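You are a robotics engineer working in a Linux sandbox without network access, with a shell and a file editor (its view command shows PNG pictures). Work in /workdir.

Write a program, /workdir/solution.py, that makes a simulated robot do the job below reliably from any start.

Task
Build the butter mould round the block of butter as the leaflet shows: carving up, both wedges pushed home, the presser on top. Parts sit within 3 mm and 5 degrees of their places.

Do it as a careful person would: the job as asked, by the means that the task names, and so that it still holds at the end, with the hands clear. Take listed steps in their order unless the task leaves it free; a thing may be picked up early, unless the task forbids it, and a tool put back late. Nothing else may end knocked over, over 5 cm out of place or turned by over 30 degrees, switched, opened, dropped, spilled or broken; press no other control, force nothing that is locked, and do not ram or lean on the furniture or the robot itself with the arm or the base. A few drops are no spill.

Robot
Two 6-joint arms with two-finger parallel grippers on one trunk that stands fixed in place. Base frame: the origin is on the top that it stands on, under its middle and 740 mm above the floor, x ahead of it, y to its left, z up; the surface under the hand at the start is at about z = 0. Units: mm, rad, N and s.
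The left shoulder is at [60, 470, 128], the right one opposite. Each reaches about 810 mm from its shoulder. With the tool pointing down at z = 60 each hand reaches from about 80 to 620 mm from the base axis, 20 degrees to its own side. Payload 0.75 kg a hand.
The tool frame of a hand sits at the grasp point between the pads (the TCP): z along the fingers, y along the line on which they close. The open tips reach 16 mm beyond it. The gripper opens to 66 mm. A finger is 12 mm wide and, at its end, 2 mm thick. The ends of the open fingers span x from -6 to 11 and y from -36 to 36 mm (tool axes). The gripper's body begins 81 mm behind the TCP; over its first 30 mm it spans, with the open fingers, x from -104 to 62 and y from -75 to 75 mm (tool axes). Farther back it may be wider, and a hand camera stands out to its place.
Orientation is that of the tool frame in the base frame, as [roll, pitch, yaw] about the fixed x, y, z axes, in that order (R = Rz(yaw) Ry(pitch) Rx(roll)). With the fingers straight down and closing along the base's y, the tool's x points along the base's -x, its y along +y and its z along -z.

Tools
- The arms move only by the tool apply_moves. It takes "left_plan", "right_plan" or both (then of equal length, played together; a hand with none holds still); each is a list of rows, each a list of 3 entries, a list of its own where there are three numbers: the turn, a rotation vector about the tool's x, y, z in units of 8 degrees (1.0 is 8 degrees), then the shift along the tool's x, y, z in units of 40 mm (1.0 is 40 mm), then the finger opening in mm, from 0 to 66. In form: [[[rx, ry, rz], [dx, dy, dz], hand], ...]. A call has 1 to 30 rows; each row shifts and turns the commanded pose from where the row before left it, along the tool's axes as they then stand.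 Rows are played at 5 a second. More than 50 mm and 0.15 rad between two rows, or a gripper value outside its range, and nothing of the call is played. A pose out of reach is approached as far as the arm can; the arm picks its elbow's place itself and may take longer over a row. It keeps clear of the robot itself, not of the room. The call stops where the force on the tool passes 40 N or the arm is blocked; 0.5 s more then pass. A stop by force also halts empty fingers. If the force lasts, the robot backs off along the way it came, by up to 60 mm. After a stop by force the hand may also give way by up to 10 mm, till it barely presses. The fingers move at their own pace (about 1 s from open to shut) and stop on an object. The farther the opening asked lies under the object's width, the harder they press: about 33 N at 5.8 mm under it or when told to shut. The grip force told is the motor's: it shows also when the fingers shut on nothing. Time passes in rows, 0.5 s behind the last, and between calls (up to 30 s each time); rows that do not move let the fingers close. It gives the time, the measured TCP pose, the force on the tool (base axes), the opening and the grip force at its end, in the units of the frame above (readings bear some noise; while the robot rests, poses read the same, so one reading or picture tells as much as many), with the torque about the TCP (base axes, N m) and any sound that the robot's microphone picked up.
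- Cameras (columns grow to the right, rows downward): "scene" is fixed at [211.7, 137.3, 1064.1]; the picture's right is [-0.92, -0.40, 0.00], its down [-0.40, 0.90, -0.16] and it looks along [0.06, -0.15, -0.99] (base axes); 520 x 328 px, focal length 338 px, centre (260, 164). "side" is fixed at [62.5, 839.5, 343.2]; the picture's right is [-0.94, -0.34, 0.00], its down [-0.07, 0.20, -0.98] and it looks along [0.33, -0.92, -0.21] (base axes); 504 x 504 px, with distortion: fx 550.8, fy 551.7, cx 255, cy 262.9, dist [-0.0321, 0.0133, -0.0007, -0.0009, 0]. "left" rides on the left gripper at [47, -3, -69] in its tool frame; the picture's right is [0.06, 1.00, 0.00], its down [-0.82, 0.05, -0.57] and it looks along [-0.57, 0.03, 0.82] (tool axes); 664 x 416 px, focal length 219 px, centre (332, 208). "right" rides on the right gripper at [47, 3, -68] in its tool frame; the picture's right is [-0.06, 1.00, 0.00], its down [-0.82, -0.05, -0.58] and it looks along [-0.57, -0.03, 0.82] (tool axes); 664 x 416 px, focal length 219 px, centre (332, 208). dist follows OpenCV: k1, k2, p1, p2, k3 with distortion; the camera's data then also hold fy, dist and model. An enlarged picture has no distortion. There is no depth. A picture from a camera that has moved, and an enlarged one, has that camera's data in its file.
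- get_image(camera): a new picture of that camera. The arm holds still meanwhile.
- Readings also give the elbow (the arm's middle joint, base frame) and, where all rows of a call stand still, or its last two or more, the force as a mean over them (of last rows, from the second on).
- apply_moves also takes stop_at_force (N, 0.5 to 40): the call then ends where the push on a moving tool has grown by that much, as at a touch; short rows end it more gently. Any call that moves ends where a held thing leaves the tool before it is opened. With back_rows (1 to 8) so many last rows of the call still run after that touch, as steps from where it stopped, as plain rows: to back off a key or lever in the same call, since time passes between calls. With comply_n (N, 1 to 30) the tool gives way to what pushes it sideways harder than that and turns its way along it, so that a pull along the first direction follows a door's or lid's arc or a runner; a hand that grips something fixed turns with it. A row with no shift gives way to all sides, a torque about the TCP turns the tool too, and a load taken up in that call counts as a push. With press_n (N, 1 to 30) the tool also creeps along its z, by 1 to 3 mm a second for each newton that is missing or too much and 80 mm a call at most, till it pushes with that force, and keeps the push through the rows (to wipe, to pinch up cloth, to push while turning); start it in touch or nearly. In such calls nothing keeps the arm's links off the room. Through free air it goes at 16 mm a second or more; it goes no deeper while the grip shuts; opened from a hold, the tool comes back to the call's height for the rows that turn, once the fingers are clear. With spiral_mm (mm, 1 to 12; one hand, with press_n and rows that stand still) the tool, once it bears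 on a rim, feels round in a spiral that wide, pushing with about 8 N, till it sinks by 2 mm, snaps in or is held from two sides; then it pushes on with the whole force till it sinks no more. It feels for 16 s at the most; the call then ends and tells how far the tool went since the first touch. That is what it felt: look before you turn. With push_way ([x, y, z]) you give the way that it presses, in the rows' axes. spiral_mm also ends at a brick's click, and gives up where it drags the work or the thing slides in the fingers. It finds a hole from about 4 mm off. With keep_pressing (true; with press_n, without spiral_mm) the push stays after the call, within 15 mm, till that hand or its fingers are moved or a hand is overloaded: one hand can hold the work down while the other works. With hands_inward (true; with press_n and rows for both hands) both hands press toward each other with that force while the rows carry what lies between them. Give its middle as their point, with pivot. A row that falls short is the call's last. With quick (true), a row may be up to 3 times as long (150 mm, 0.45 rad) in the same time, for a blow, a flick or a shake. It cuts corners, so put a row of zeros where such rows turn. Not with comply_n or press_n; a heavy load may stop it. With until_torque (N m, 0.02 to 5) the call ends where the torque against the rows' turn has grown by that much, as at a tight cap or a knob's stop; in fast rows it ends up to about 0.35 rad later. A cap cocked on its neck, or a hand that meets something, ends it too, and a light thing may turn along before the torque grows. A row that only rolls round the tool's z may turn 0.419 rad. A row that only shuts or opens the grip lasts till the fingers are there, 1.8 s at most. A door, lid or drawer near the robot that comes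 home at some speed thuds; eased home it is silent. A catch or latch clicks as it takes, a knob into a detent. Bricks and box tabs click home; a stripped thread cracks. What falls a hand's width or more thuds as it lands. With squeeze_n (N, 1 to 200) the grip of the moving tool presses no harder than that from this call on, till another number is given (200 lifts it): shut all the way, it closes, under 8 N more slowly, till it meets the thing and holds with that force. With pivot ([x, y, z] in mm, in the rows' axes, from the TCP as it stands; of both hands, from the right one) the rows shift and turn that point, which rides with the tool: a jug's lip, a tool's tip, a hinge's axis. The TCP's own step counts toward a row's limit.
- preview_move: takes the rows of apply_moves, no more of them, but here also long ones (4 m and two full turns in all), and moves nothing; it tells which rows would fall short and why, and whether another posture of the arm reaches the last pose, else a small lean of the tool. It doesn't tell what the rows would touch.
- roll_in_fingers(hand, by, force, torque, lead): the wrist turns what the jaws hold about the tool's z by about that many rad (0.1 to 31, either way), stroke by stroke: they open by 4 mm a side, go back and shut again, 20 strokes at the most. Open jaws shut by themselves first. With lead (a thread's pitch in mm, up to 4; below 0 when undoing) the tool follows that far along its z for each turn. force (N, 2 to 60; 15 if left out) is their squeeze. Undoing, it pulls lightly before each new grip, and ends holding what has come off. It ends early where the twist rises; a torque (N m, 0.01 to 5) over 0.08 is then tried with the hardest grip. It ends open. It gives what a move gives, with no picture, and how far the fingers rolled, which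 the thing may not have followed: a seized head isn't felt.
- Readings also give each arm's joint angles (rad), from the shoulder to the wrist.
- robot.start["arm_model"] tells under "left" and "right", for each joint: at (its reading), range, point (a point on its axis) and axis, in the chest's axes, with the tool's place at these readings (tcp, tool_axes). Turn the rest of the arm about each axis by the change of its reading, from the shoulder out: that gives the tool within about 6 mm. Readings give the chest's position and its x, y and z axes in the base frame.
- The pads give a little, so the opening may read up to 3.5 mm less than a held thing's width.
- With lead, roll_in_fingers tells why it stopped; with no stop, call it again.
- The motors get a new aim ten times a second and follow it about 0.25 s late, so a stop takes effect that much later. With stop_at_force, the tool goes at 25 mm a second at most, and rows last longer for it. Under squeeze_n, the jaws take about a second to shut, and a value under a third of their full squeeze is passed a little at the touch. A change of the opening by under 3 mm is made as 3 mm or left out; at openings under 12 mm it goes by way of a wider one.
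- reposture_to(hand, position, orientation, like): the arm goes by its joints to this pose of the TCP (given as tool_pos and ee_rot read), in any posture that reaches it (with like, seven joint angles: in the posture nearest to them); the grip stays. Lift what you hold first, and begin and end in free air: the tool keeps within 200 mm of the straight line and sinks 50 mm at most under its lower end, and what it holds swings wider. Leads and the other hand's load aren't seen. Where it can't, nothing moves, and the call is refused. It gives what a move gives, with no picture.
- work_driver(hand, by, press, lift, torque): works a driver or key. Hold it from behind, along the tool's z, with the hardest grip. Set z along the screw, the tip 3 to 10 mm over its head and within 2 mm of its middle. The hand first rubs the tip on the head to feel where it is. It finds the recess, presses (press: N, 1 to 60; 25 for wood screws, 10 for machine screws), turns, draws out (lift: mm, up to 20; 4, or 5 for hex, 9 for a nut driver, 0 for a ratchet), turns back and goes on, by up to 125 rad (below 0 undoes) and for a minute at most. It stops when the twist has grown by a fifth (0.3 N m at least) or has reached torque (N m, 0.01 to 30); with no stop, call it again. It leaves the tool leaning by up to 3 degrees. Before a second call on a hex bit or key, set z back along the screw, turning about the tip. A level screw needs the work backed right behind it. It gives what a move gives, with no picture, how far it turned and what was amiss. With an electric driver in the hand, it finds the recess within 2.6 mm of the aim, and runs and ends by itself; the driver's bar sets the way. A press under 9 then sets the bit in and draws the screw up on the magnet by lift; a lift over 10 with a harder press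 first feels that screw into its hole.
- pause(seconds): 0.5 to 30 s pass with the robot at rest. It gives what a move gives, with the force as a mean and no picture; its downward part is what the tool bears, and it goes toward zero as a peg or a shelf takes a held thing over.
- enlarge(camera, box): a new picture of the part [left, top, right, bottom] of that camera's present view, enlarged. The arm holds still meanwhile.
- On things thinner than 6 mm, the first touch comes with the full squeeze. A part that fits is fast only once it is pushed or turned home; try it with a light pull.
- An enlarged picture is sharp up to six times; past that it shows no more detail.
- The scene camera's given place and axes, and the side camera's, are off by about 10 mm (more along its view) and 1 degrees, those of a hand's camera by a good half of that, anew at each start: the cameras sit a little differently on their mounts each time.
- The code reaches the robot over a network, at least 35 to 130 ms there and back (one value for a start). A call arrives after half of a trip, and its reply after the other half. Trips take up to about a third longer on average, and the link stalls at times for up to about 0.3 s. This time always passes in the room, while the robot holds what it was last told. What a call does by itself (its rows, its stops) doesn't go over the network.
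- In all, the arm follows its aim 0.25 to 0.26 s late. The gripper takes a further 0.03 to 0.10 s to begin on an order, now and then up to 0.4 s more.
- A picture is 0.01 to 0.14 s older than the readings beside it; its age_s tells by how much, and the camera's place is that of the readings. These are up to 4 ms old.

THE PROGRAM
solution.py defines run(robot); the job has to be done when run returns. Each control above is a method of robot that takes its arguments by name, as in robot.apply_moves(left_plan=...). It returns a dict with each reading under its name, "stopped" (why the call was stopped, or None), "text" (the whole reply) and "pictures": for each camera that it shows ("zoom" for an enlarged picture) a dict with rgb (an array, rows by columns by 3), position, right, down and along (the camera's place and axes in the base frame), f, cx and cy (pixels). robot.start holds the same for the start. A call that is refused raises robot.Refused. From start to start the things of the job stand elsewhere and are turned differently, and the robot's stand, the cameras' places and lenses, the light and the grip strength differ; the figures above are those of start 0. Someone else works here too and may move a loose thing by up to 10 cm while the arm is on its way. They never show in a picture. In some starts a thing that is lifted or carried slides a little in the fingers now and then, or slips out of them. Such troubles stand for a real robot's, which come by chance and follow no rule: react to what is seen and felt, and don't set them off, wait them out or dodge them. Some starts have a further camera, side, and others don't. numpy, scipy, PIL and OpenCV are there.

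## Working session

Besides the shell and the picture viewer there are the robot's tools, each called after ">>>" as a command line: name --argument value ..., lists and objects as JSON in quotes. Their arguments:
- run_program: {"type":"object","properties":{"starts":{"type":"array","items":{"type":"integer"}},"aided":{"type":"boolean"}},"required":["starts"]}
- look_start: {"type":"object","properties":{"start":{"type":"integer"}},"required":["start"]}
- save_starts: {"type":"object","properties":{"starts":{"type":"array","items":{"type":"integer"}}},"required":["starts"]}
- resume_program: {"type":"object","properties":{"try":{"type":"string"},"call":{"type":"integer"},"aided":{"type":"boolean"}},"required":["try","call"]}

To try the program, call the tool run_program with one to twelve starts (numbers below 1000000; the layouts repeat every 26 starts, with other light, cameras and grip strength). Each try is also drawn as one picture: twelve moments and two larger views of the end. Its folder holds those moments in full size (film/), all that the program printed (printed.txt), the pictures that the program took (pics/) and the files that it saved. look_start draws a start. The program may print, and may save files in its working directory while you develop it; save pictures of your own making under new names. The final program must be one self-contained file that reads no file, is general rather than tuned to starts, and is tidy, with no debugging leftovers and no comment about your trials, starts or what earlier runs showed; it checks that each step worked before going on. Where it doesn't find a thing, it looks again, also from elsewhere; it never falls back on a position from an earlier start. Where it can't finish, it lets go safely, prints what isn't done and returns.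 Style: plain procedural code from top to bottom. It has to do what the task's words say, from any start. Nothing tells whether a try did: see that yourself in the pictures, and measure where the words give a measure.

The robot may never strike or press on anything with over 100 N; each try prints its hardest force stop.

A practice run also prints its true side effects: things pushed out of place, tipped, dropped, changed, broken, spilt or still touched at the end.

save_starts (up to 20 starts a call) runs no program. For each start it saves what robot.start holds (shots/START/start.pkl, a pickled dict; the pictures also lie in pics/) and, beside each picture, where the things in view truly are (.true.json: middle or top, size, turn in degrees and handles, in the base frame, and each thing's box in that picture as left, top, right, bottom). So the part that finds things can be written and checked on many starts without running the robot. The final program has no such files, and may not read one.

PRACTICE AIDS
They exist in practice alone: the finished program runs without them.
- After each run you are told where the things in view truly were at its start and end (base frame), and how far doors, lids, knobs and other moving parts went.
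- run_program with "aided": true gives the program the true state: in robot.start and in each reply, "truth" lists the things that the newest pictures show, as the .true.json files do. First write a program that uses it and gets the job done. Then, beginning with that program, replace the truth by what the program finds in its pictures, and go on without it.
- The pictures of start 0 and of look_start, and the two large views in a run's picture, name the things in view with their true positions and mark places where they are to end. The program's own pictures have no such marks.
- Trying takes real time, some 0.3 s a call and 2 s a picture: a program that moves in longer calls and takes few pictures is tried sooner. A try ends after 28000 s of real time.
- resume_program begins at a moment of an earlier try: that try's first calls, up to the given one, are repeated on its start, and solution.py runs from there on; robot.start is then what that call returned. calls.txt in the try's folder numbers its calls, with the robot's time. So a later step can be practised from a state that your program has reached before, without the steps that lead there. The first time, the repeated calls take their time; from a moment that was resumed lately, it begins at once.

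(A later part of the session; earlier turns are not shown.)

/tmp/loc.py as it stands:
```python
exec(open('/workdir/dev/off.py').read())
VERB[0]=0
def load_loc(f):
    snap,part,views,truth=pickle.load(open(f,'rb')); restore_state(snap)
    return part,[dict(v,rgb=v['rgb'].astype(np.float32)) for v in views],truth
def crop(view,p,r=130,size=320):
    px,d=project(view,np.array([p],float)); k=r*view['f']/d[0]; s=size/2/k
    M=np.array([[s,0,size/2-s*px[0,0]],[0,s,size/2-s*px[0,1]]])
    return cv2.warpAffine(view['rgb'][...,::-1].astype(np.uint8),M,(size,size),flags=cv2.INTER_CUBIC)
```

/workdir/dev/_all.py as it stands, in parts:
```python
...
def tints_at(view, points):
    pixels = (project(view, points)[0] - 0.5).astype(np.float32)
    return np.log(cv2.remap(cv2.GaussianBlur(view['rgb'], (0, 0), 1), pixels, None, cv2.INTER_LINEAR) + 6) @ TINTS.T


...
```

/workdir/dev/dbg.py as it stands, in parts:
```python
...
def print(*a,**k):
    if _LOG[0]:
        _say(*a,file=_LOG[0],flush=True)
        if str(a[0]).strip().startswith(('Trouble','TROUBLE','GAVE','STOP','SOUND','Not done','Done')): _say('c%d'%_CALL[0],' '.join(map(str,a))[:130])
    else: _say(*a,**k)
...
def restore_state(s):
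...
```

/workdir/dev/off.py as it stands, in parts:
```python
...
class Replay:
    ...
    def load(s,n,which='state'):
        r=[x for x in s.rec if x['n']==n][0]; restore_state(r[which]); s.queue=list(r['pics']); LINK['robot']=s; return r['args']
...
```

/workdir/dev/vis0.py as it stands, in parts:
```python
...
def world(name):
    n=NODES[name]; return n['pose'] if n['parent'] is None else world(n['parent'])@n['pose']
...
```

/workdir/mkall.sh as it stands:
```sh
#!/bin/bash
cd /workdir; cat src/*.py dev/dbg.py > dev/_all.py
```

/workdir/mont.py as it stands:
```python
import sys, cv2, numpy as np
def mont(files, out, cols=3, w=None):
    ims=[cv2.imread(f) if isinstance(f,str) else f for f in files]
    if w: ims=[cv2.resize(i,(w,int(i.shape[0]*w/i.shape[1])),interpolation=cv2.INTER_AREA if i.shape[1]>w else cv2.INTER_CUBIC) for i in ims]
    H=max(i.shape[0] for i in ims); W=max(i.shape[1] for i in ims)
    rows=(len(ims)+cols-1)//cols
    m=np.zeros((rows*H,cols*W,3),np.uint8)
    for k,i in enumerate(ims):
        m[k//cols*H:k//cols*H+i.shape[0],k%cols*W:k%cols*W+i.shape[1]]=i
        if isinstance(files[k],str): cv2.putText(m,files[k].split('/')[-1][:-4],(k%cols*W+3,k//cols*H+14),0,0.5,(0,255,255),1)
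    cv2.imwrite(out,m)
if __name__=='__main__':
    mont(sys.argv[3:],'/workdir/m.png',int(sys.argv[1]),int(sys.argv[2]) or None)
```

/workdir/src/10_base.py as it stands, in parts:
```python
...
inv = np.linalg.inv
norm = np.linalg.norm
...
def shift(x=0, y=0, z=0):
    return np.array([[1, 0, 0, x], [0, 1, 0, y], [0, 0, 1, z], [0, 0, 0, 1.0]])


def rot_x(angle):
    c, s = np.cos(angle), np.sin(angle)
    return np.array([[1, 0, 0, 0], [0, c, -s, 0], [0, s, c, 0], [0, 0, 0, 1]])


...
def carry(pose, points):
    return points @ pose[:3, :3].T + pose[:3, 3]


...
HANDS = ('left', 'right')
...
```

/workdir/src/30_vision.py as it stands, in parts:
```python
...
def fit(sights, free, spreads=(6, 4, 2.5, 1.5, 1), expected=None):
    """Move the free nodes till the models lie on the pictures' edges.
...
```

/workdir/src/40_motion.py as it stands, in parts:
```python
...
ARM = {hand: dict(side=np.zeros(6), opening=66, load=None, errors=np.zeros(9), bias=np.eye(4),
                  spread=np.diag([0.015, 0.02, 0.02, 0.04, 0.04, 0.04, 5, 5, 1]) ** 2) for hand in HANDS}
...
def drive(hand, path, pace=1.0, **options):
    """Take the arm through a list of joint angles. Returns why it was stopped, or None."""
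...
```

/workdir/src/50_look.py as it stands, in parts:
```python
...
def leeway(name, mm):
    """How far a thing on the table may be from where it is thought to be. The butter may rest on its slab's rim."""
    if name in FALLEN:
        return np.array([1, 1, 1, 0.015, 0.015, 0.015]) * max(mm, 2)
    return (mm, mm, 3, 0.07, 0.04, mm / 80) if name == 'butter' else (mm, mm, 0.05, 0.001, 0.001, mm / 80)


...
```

```bash
cd /workdir; ls runs/031_start105 | grep -v "^d[0-9]" | tr '\n' ' '; grep -v "misfit\|  look\|WIGGLE" runs/031_start105/log.txt | cut -c1-200 | tail -42; python3 mont.py 1 1300 runs/031_start105/d009.jpg runs/031_start105/d011.jpg
```

```text
calls.txt film.png locate072.pkl locate094.pkl log.txt looks.pkl printed.txt solution.py state028.pkl state044.pkl state094.pkl state1003.pkl state110.pkl state1152.pkl state1166.pkl state1172.pkl state1185.pkl state135.pkl state149.pkl state250.pkl state264.pkl state282.pkl state296.pkl state344.pkl state358.pkl state507.pkl state521.pkl state620.pkl state635.pkl state739.pkl state754.pkl state821.pkl state835.pkl state989.pkl LOSTAT plate [360.2 100.8 73.4|0.5 -0.1 -53.0] from [199.5 294.2 0.0|-0.0 0.0 -7.8]
SEARCH scene camera 2 missing [] ('tie bar 2', '[133.1 -64.0 0.0|0.0 -0.0 -115.3]') ('slab', '[209.1 459.1 -0.0|-0.0 0.0 -91.5]')
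LOCATE c72 plate 0.94 3 [381.5 118.   47.4] yaw -51 tilt 68 z 18..77 25s TRUTH [387.0, 117.0, 48.0] -51.0 113 [18.0, 77.0]
LOCATE c94 plate 0.92 4 [381.6 117.8  47.6] yaw 129 tilt 67 z 18..77 28s TRUTH [387.0, 117.0, 48.0] -51.0 113 [18.0, 77.0]
PLAN c94 plate right 9.1 at[-30.   0.   8.] z[ 0.8  0.  -0.6] x[-0.6  0.  -0.8] FROM at[33. 10.  7.] z[-0.3  1.  -0. ] x[-1.  -0.3 -0. ] [300.0 0.0 170.0|-62.6 -19.5 81.1] 35s
PLAN c110 plate right 7.2 at[-30.   0.   8.] z[ 0.8  0.  -0.6] x[-0.6  0.  -0.8] FROM at[34. 10.  8.] z[-0.2  1.  -0. ] x[-1.  -0.3 -0. ] [300.0 0.0 170.0|-62.4 -19.2 81.1] 1s
Trouble: the right hand met something
SEARCH scene camera 1 missing [] ('tie bar 2', '[132.8 -64.3 0.0|0.0 -0.0 -115.3]')
PLAN c149 plate right 2.7 at[-29.   0.   8.] z[ 0.8 -0.  -0.7] x[-0.6  0.  -0.8] 0s
Trouble: the plate does not go into its place
SEARCH scene camera 1 missing [] ('tie bar 2', '[132.7 -64.5 0.0|-0.0 -0.0 -115.3]')
PLAN c264 plate right 2.8 at[-29.   0.   8.] z[ 0.7 -0.  -0.7] x[-0.7  0.  -0.7] 0s
Trouble: the right hand met something
SEARCH scene camera 2 missing [] ('tie bar 1', '[132.8 -64.3 0.0|0.0 -0.0 -115.3]') ('tie bar 2', '[211.8 -303.9 0.0|-0.0 -0.0 -56.7]')
PLAN c296 plate right 2.8 at[-29.   0.   8.] z[ 0.7 -0.  -0.7] x[-0.7  0.  -0.7] 0s
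Trouble: the right hand met something
SEARCH scene camera 1 missing [] ('tie bar 1', '[132.7 -64.5 0.0|-0.0 -0.0 -115.3]')
PLAN c358 plate right 2.7 at[-29.   0.   8.] z[ 0.8 -0.  -0.7] x[-0.7  0.  -0.8] 0s
Trouble: the right hand met something
SEARCH scene camera 1 missing [] ('tie bar 1', '[132.8 -64.3 0.0|0.0 -0.0 -115.3]')
PLAN c521 plate left 3.9 at[42.  0.  8.] z[-0.2  0.  -1. ] x[-1.   0.   0.2] FROM at[-29.   0.   8.] z[ 0.6  0.  -0.8] x[-0.8  0.  -0.6] [200.0 0.0 110.0|0.0 0.0 150.0] 1s
Trouble: the plate does not go into its place
SEARCH scene camera 1 missing [] ('tie bar 1', '[132.7 -64.5 0.0|-0.0 -0.0 -115.3]')
PLAN c635 plate left 0.4 at[42. -0.  8.] z[-0.  0. -1.] x[-1.  0.  0.] 0s
Trouble: the plate does not go into its place
SEARCH scene camera 1 missing [] ('tie bar 1', '[132.6 -64.5 0.0|-0.0 -0.0 -115.3]')
PLAN c754 plate left 0.5 at[42. -0.  8.] z[ 0.1  0.  -1. ] x[-1.   0.  -0.1] 0s
Trouble: the plate does not go into its place
SEARCH scene camera 1 missing [] ('tie bar 1', '[132.8 -64.3 -0.0|0.0 -0.0 -115.3]')
PLAN c835 plate right 7.2 at[-42.   0.   8.] z[ 0.8  0.  -0.6] x[-0.6  0.  -0.8] FROM at[42. -0.  8.] z[ 0.2  0.  -1. ] x[-1.   0.  -0.2] [200.0 0.0 110.0|0.0 0.0 120.0] 3s
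Trouble: the plate does not go into its place
SEARCH scene camera 1 missing [] ('tie bar 1', '[132.8 -64.3 0.0|0.0 -0.0 -115.3]')
PLAN c1003 plate right 2.6 at[-41.   0.   8.] z[ 0.7 -0.  -0.7] x[-0.7 -0.  -0.7] 0s
Trouble: the plate does not go into its place
  SHORT 1155 right row 1 (row 1: the arm is stretched; short by 6.0 mm and 0.017 rad)
SEARCH scene camera 2 missing ['wedge rack'] ('tie bar 1', '[132.7 -64.5 0.0|-0.0 -0.0 -115.3]')
PLAN c1166 plate left 3.8 at[42.  0.  8.] z[-0.2  0.  -1. ] x[-1.   0.   0.2] FROM at[-41.   0.   7.] z[ 0.6 -0.  -0.8] x[-0.8  0.  -0.6] [200.0 0.0 110.0|0.0 0.0 60.0] 2s
Trouble: the plate is not where it was
SEARCH scene camera 3 missing [] ('short rack', '[177.3 -16.7 0.0|-0.0 0.0 -86.9]') ('wedge rack', '[421.8 -420.0 0.0|-0.0 -0.0 -102.2]') ('tie bar 1', '[119.3 -61.6 0.0|0.0 0.0 -96.0]')
PLAN c1185 plate left 3.8 at[42.  0.  8.] z[-0.2  0.  -1. ] x[-1.   0.   0.2] FROM at[-41.   0.   7.] z[ 0.6 -0.  -0.8] x[-0.8  0.  -0.6] [300.0 0.0 110.0|0.0 0.0 60.0] 1s
Trouble: the plate is not where it was
Not done: plate, butter, side board
```

View /workdir/m.png

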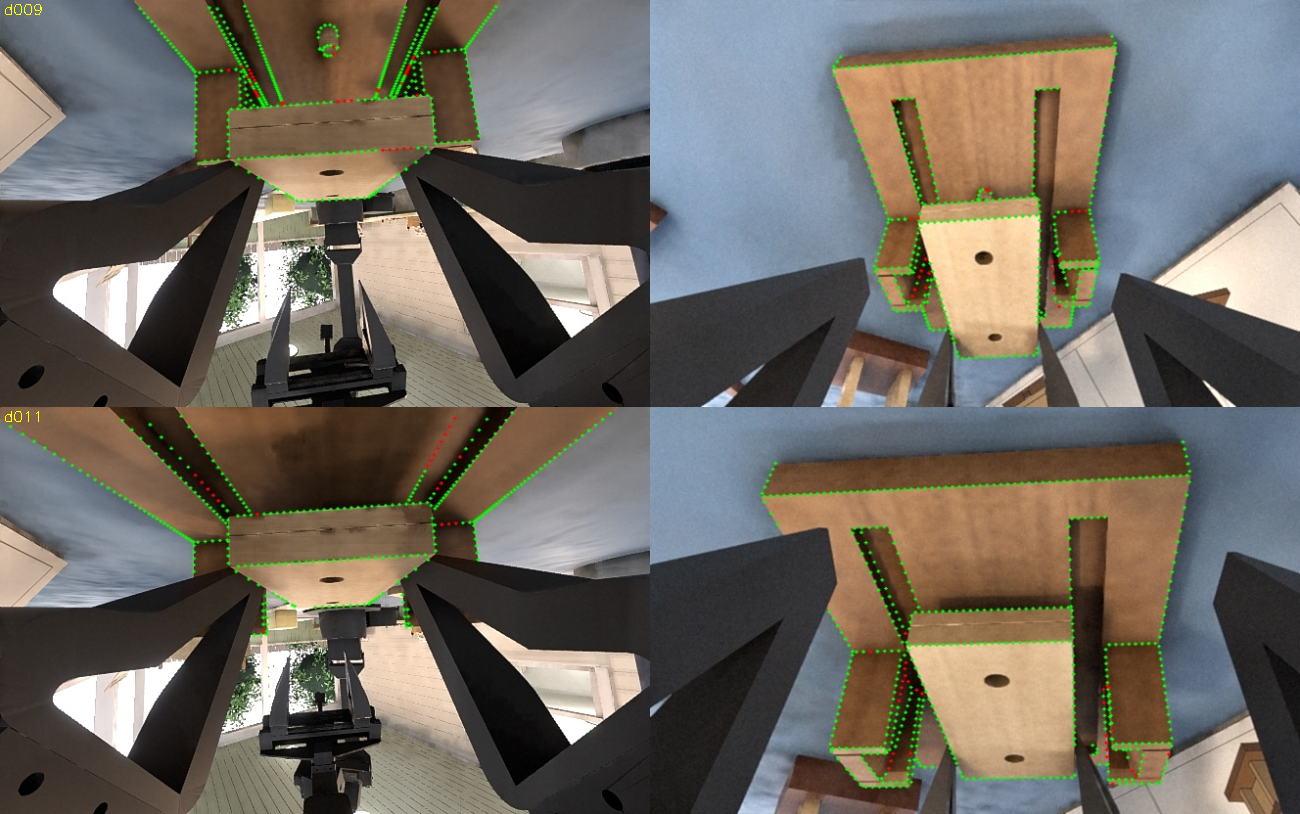

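```bash
cd /workdir; sed -n '1148,1175p' runs/031_start105/calls.txt | cut -c1-200; grep -n "SHORT" runs/0[23]*/log.txt | cut -c1-170 | head -30; cat > /tmp/t.py <<'EOF'
exec(open('/workdir/dev/off.py').read())
for c in (1003,1152,1166,1172):
    s=pickle.load(open('/workdir/runs/031_start105/state%d.pkl'%c,'rb')); restore_state(s)
    print(c); 
    for h in HANDS: print(' ',h,np.round(ARM[h]['q'],2).tolist(),np.round(ARM[h]['aim'],2).tolist(),world(h)[:3,3],ARM[h]['load'])
EOF
./mkall.sh; python3 /tmp/t.py
```

```text
1148 1562.3 s apply_moves
1149 1563.7 s apply_moves
1150 1563.8 s enlarge
1151 1563.9 s enlarge
1152 1566.2 s apply_moves
1153 1568.4 s apply_moves
1154 1572.8 s apply_moves
1155 1574.3 s apply_moves
1156 1580.1 s apply_moves
1157 1580.3 s get_image
1158 1580.4 s enlarge
1159 1580.5 s enlarge
1160 1580.7 s enlarge
1161 1580.8 s enlarge
1162 1580.9 s enlarge
1163 1581.0 s enlarge
1164 1581.2 s enlarge
1165 1581.3 s enlarge
1166 1581.4 s enlarge
1167 1590.3 s apply_moves
1168 1591.1 s apply_moves
1169 1597.0 s apply_moves
1170 1597.1 s enlarge
1171 1599.5 s apply_moves
1172 1600.5 s apply_moves
1173 1606.3 s apply_moves
1174 1611.1 s apply_moves
1175 1615.8 s apply_moves
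runs/023_start57/log.txt:16:  SHORT 76 left  row 2 (row 2: the arm would meet the robot's body; short by 4.0 mm and 0.0 rad)
runs/023_start57/log.txt:18:  SHORT 79 left  row 1 (row 1: the arm would meet the robot's body; short by 8.0 mm and 0.017 rad)
runs/023_start57/log.txt:19:  SHORT 80 left  row 1 (row 1: the arm would meet the robot's body; short by 6.0 mm and 0.017 rad)
runs/023_start57/log.txt:20:  SHORT 81 left  row 1 (row 1: the arm would meet the robot's body; short by 6.0 mm and 0.017 rad)
runs/023_start57/log.txt:21:  SHORT 82 left  row 1 (row 1: the arm would meet the robot's body; short by 7.0 mm and 0.017 rad)
runs/023_start57/log.txt:22:  SHORT 83 left  row 1 (row 1: the arm would meet the robot's body; short by 6.0 mm and 0.017 rad)
runs/023_start57/log.txt:23:  SHORT 84 left  row 1 (row 1: the arm would meet the robot's body; short by 6.0 mm and 0.017 rad)
runs/023_start57/log.txt:30:  SHORT 104 left  row 1 (row 1: the arm would meet the robot's body; short by 7.0 mm and 0.0 rad)
runs/023_start57/log.txt:31:  SHORT 105 left  row 1 (row 1: the arm would meet the robot's body; short by 5.0 mm and 0.017 rad)
runs/023_start57/log.txt:32:  SHORT 106 left  row 1 (row 1: the arm would meet the robot's body; short by 4.0 mm and 0.017 rad)
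runs/023_start57/log.txt:33:  SHORT 107 left  row 1 (row 1: the arm would meet the robot's body; short by 4.0 mm and 0.017 rad)
runs/023_start57/log.txt:34:  SHORT 108 left  row 1 (row 1: the arm would meet the robot's body; short by 4.0 mm and 0.017 rad)
runs/023_start57/log.txt:35:  SHORT 109 left  row 1 (row 1: the arm would meet the robot's body; short by 5.0 mm and 0.017 rad)
runs/029_start55/log.txt:82:  SHORT 551 right row 8 (row 8: the arm is stretched; short by 13.0 mm and 0.035 rad)
runs/030_start104/log.txt:9:  SHORT 45 right row 1 (row 1: the arm is stretched; short by 8.0 mm and 0.017 rad)
runs/030_start106/log.txt:30:  SHORT 120 left  row 5 (row 5: joint 5 at its end (1 is at the shoulder); short by 6.0 mm and 0.017 rad)
runs/030_start106/log.txt:50:  SHORT 190 left  row 2 (row 2: the arm is stretched; short by 28.0 mm and 0.017 rad)
runs/030_start109/log.txt:9:  SHORT 48 left  row 19 (row 19: joint 5 at its end (1 is at the shoulder); short by 8.0 mm and 0.017 rad)
runs/030_start109/log.txt:32:  SHORT 135 left  row 10 (row 10: joint 5 at its end (1 is at the shoulder); short by 10.0 mm and 0.017 rad)
runs/031_start104/log.txt:51:  SHORT 244 left  row 4 (row 4: joint 5 at its end (1 is at the shoulder); short by 25.0 mm and 0.035 rad)
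runs/031_start104/log.txt:84:  SHORT 369 left  row 5 (row 5: the arm is stretched; short by 6.0 mm and 0.0 rad)
runs/031_start104/log.txt:85:  SHORT 370 left  row 6 (row 6: joint 5 at its end (1 is at the shoulder); short by 24.0 mm and 0.122 rad)
runs/031_start105/log.txt:349:  SHORT 1155 right row 1 (row 1: the arm is stretched; short by 6.0 mm and 0.017 rad)
runs/031_start107/log.txt:34:  SHORT 172 left  row 16 (row 16: joint 6 at its end (1 is at the shoulder); short by 7.0 mm and 0.052 rad)
runs/031_start107/log.txt:35:  SHORT 173 left  row 1 (row 1: joint 6 at its end (1 is at the shoulder); short by 17.0 mm and 0.14 rad)
runs/031_start107/log.txt:99:  SHORT 487 left  row 16 (row 16: joint 5 at its end (1 is at the shoulder); short by 18.0 mm and 0.035 rad)
runs/031_start108/log.txt:81:  SHORT 400 left  row 13 (row 13: the arm is stretched; short by 9.0 mm and 0.07 rad)
runs/031_start108/log.txt:82:  SHORT 401 left  row 1 (row 1: the arm is stretched; short by 21.0 mm and 0.035 rad)
runs/031_start109/log.txt:30:  SHORT 148 left  row 2 (row 2: joint 5 at its end (1 is at the shoulder); short by 16.0 mm and 0.035 rad)
runs/031_start109/log.txt:54:  SHORT 244 left  row 10 (row 10: joint 6 at its end (1 is at the shoulder); short by 6.0 mm and 0.052 rad)
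1003
  left [-0.09, -0.61, 1.81, -0.0, 1.99, 0.01] [-0.09, -0.6, 1.81, -0.0, 1.99, 0.01] [201.1 482.1 317.4] None
  right [-0.1, -0.58, 1.78, -0.0, 2.01, 0.0] [-0.1, -0.58, 1.78, -0.0, 2.01, 0.0] [ 210.2 -483.2  320.8] plate
1152
  left [0.77, -0.19, 2.26, 0.11, 0.73, -0.38] [0.76, -0.2, 2.25, 0.11, 0.73, -0.37] [285.2 232.7 104.8] None
  right [0.85, 1.08, 0.44, 0.56, 1.45, -1.42] [0.85, 1.08, 0.52, 0.59, 1.41, -1.46] [389.2  67.4  65.4] plate
1166
  left [-0.11, -0.6, 1.8, 0.0, 2.01, -0.01] [-0.11, -0.6, 1.8, 0.0, 2.01, -0.01] [199.2 484.  319.2] None
  right [0.5, 0.53, 1.53, -0.26, 1.38, -0.02] [0.5, 0.53, 1.53, -0.26, 1.38, -0.02] [ 443.5 -319.7   29.9] plate
1172
  left [1.12, 0.29, 1.36, 0.14, 1.35, 2.14] [1.12, 0.29, 1.36, 0.14, 1.35, 2.14] [236.4  43.  177.9] None
  right [1.39, 0.03, 2.0, -0.38, 0.56, 0.57] [1.39, 0.04, 1.99, -0.38, 0.56, 0.57] [179.5 -44.3 126.3] plate
```

View /workdir/runs/031_start105/film.png

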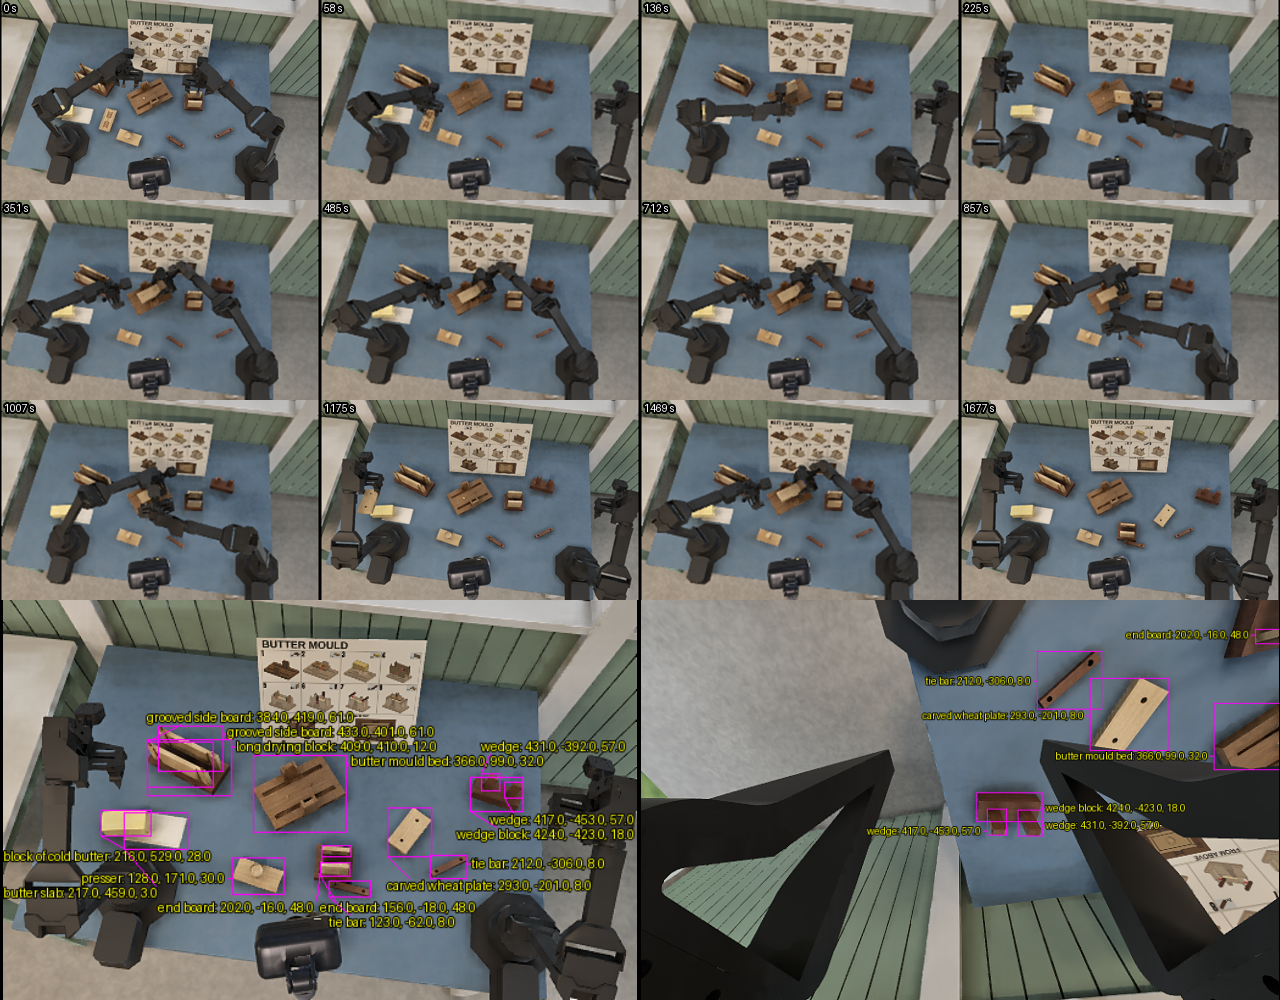

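```bash
cd /workdir; cat > solution.py <<'EOF'
import numpy as np
def run(robot):
    def show(r): print({k:v for k,v in r.items() if k not in('pictures','truth','text') and not k.startswith('left') and not k.startswith('chest')}); print('TEXT',r['text'][-420:].replace('\n',' | ')); print()
    out=[[0,0,0],[-1,0,-0.5],66]; back=[[0,0,0],[1,0,0.5],66]
    show(robot.apply_moves(right_plan=[out]*8+[back]*8))
    show(robot.apply_moves(right_plan=[[[0,0,0],[0,0,0],66]]*2))
EOF
```

```text
(no output)
```

>>> run_program --starts '[0]' --aided true

```text
start 0: the program ran to its end; ended at 3 s after 2 calls; force stops 0; side effects: none; picture: runs/032_start0/film.png
truly, at the start (base frame, mm): butter mould bed middle [389.0, -16.0, 32.0], turned -59.0 degrees; carved wheat plate middle [198.0, 61.0, 8.0], turned -96.0 degrees; block of cold butter middle [175.0, 280.0, 28.0], turned -65.0 degrees; grooved side board middle [407.0, 301.0, 61.0], turned -89.0 degrees; grooved side board middle [459.0, 302.0, 61.0], turned -89.0 degrees; end board middle [432.0, -210.0, 48.0], turned -5.0 degrees; end board middle [484.0, -214.0, 48.0], turned -5.0 degrees; wedge middle [285.0, -218.0, 57.0], turned -55.0 degrees; tie bar middle [201.0, -389.0, 8.0], turned 84.0 degrees; wedge middle [320.0, -269.0, 57.0], turned -55.0 degrees; tie bar middle [123.0, -236.0, 8.0], turned 18.0 degrees; presser middle [225.0, -98.0, 30.0], turned 84.0 degrees; wedge block middle [303.0, -243.0, 18.0], turned -55.0 degrees; short drying block middle [458.0, -212.0, 12.0], turned -95.0 degrees; butter slab middle [208.0, 283.0, 3.0], turned -91.0 degrees; long drying block middle [433.0, 302.0, 12.0], turned -89.0 degrees
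truly, at the end (base frame, mm): butter mould bed middle [389.0, -16.0, 32.0], turned -59.0 degrees; carved wheat plate middle [198.0, 61.0, 8.0], turned -96.0 degrees; block of cold butter middle [175.0, 280.0, 28.0], turned -65.0 degrees; grooved side board middle [407.0, 301.0, 61.0], turned -89.0 degrees; grooved side board middle [459.0, 302.0, 61.0], turned -89.0 degrees; end board middle [432.0, -210.0, 48.0], turned -5.0 degrees; end board middle [484.0, -214.0, 48.0], turned -5.0 degrees; wedge middle [285.0, -218.0, 57.0], turned -55.0 degrees; tie bar middle [201.0, -389.0, 8.0], turned 84.0 degrees; wedge middle [320.0, -269.0, 57.0], turned -55.0 degrees; tie bar middle [123.0, -236.0, 8.0], turned 18.0 degrees; presser middle [225.0, -98.0, 30.0], turned 84.0 degrees; short drying block middle [458.0, -212.0, 12.0], turned -95.0 degrees; butter slab middle [208.0, 283.0, 3.0], turned -91.0 degrees; long drying block middle [433.0, 302.0, 12.0], turned -89.0 degrees; wedge block middle [303.0, -243.0, 18.0], turned -55.0 degrees
{'stopped': None, 't': 1.5, 'right_tool_pos': [468.2, -187.4, 266.8], 'right_ee_rot': [-3.129, -0.019, -3.136], 'right_wrist_force': [-5.0, -2.8, -2.3], 'right_ft_torque': [0.05, -0.04, -0.06], 'right_finger_gap': 66.0, 'right_grip_force': 0.1, 'right_joint angles': [0.604, 0.723, 0.0, 0.316, 0.002, 2.128, 0.6], 'right_elbow': [260.1, -331.9, 314.2], 'right hand out of reach, approached as far as the arm can': 'row 3 (row 3: joint 5 at its end (1 is at the shoulder); short by 22.0 mm and 0.0 rad)', "right joints allow a turn about the tool's z of": [2.443, -3.665]}
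TEXT rce: 0.1 | right_joint angles: [0.604, 0.723, 0.0, 0.316, 0.002, 2.128, 0.6] | right_elbow: [260.1, -331.9, 314.2] | right hand out of reach, approached as far as the arm can: row 3 (row 3: joint 5 at its end (1 is at the shoulder); short by 22.0 mm and 0.0 rad) | right joints allow a turn about the tool's z of: [2.443, -3.665] | chest position: [-0.0, 0.2, 128.0] | chest axes: [[1.0, 0.0, 0.0], [0.0, 1.0, 0.0], [0.0, 0.0, 1.0]]

{'stopped': None, 't': 2.5, 'right_tool_pos': [468.3, -187.5, 266.8], 'right_ee_rot': [-3.129, -0.019, -3.136], 'right_wrist_force': [-4.8, -2.6, -2.1], 'right_mean force': [-4.29, -3.0, -1.86], 'right_ft_torque': [0.0, -0.05, -0.07], 'right_finger_gap': 66.0, 'right_grip_force': 0.0, 'right_joint angles': [0.604, 0.723, 0.0, 0.314, 0.002, 2.128, 0.6], 'right_elbow': [260.1, -331.9, 314.2], "right joints allow a turn about the tool's z of": [2.443, -3.665]}
TEXT t_wrist_force: [-4.8, -2.6, -2.1] | right_mean force: [-4.29, -3.0, -1.86] | right_ft_torque: [0.0, -0.05, -0.07] | right_finger_gap: 66.0 | right_grip_force: 0.0 | right_joint angles: [0.604, 0.723, 0.0, 0.314, 0.002, 2.128, 0.6] | right_elbow: [260.1, -331.9, 314.2] | right joints allow a turn about the tool's z of: [2.443, -3.665] | chest position: [-0.0, 0.2, 128.0] | chest axes: [[1.0, 0.0, 0.0], [0.0, 1.0, 0.0], [0.0, 0.0, 1.0]]
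```

```bash
cd /workdir
cat > /tmp/t3.py <<'EOF'
exec(open('/tmp/loc.py').read())
import re
ims=[]
for f in sorted(glob.glob('/workdir/runs/031*/locate*.pkl')):
    part,views,truth=load_loc(f)
    if part!='plate' or len(views)<4 or not truth: continue
    tr=truth[0]; sights=[(v,[part]) for v in views]
    fit(sights,{part:leeway(part,8)},(8,6,4,2.5,1.5))
    for v in views:
        T=world(part); eye=carry(inv(T),world(v['camera'])[:3,3])
        if eye[2]<7: T=T@shift(z=15)@rot_x(np.pi); eye=carry(inv(T),world(v['camera'])[:3,3])
        top=(T[2,2]>0)==(tr['tilt']<90)
        g=np.stack(np.meshgrid(np.arange(-59,60,.5),np.arange(-29,30,.5),[15]),-1)[:,:,0]
        t=tints_at(v,carry(T,g))[...,0]
        m=(abs(g[...,0])>22)&(abs(g[...,0])<46)&(abs(g[...,1])<17)
        mad=[np.percentile(abs(t[m&(s*g[...,0]>0)]-np.median(t[m&(s*g[...,0]>0)])),70) for s in(-1,1)]
        r=np.hypot(abs(g[...,0])-35,g[...,1]); hole=[np.median(t[(r<3)&(s*g[...,0]>0)])-np.median(t[(r>7)&(r<11)&(s*g[...,0]>0)]) for s in(-1,1)]
        print(f[18:26],v['camera'][:11].ljust(11),'TOP' if top else 'under','cos %.2f'%(eye[2]/norm(eye)),'mad %.3f %.3f'%tuple(mad),'hole %.2f %.2f'%tuple(hole))
        ims.append(np.clip((t-np.median(t))*120+170,0,255).astype(np.uint8))
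while len(ims)%4: ims.append(ims[0]*0)
cv2.imwrite('/workdir/m.png',np.vstack([np.hstack(ims[i:i+4]) for i in range(0,len(ims),4)]))
EOF
python3 /tmp/t3.py
```

```text
start104 scene camer TOP cos 0.97 mad 0.270 0.268 hole 0.09 0.10
start104 viewpoint 0 TOP cos 0.53 mad 0.260 0.206 hole 0.10 0.12
start104 viewpoint 1 TOP cos 0.54 mad 0.206 0.249 hole 0.14 0.12
start104 viewpoint 2 TOP cos 0.54 mad 0.238 0.209 hole 0.12 0.16
start105 scene camer under cos 0.70 mad 0.028 0.028 hole -0.96 -0.95
start105 viewpoint 0 under cos 0.94 mad 0.047 0.052 hole -1.76 -1.99
start105 viewpoint 1 under cos 0.10 mad 0.041 0.031 hole -0.08 -0.03
start105 viewpoint 2 under cos 0.82 mad 0.036 0.074 hole -1.73 -1.21
start106 scene camer under cos 0.98 mad 0.291 0.379 hole 0.01 -0.01
start106 viewpoint 0 under cos 0.43 mad 0.153 0.359 hole -0.20 0.04
start106 viewpoint 1 under cos 0.62 mad 0.026 0.034 hole 0.02 0.01
start106 viewpoint 2 under cos 0.58 mad 0.178 0.030 hole 0.05 0.00
start107 scene camer TOP cos 0.92 mad 0.266 0.248 hole 0.09 0.08
start107 viewpoint 0 TOP cos 0.75 mad 0.296 0.288 hole 0.19 0.13
start107 viewpoint 1 TOP cos 0.59 mad 0.297 0.298 hole 0.12 0.13
start107 viewpoint 2 TOP cos 0.37 mad 0.274 0.192 hole 0.08 0.18
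start108 scene camer TOP cos 1.00 mad 0.214 0.239 hole 0.07 0.08
start108 viewpoint 0 TOP cos 0.54 mad 0.284 0.274 hole 0.09 0.10
start108 viewpoint 1 TOP cos 0.50 mad 0.206 0.251 hole 0.07 0.07
start108 viewpoint 2 TOP cos 0.34 mad 0.160 0.172 hole 0.09 0.10
start109 scene camer TOP cos 0.92 mad 0.248 0.292 hole 0.10 0.11
start109 viewpoint 0 TOP cos 0.41 mad 0.157 0.066 hole 0.09 0.03
start109 viewpoint 1 TOP cos 0.34 mad 0.083 0.093 hole -0.03 0.01
start109 viewpoint 2 TOP cos 0.63 mad 0.209 0.143 hole -0.09 -0.02
start110 scene camer TOP cos 0.97 mad 0.250 0.263 hole 0.10 0.12
start110 viewpoint 0 TOP cos 0.53 mad 0.255 0.250 hole 0.13 0.13
start110 viewpoint 1 TOP cos 0.54 mad 0.226 0.230 hole 0.15 0.17
start110 viewpoint 2 TOP cos 0.52 mad 0.217 0.265 hole 0.09 0.10
start111 scene camer TOP cos 0.99 mad 0.263 0.264 hole 0.11 0.11
start111 viewpoint 0 TOP cos 0.54 mad 0.178 0.197 hole 0.15 0.15
start111 viewpoint 1 TOP cos 0.53 mad 0.270 0.251 hole 0.15 0.16
start111 viewpoint 2 TOP cos 0.52 mad 0.218 0.233 hole -0.03 -0.20
```

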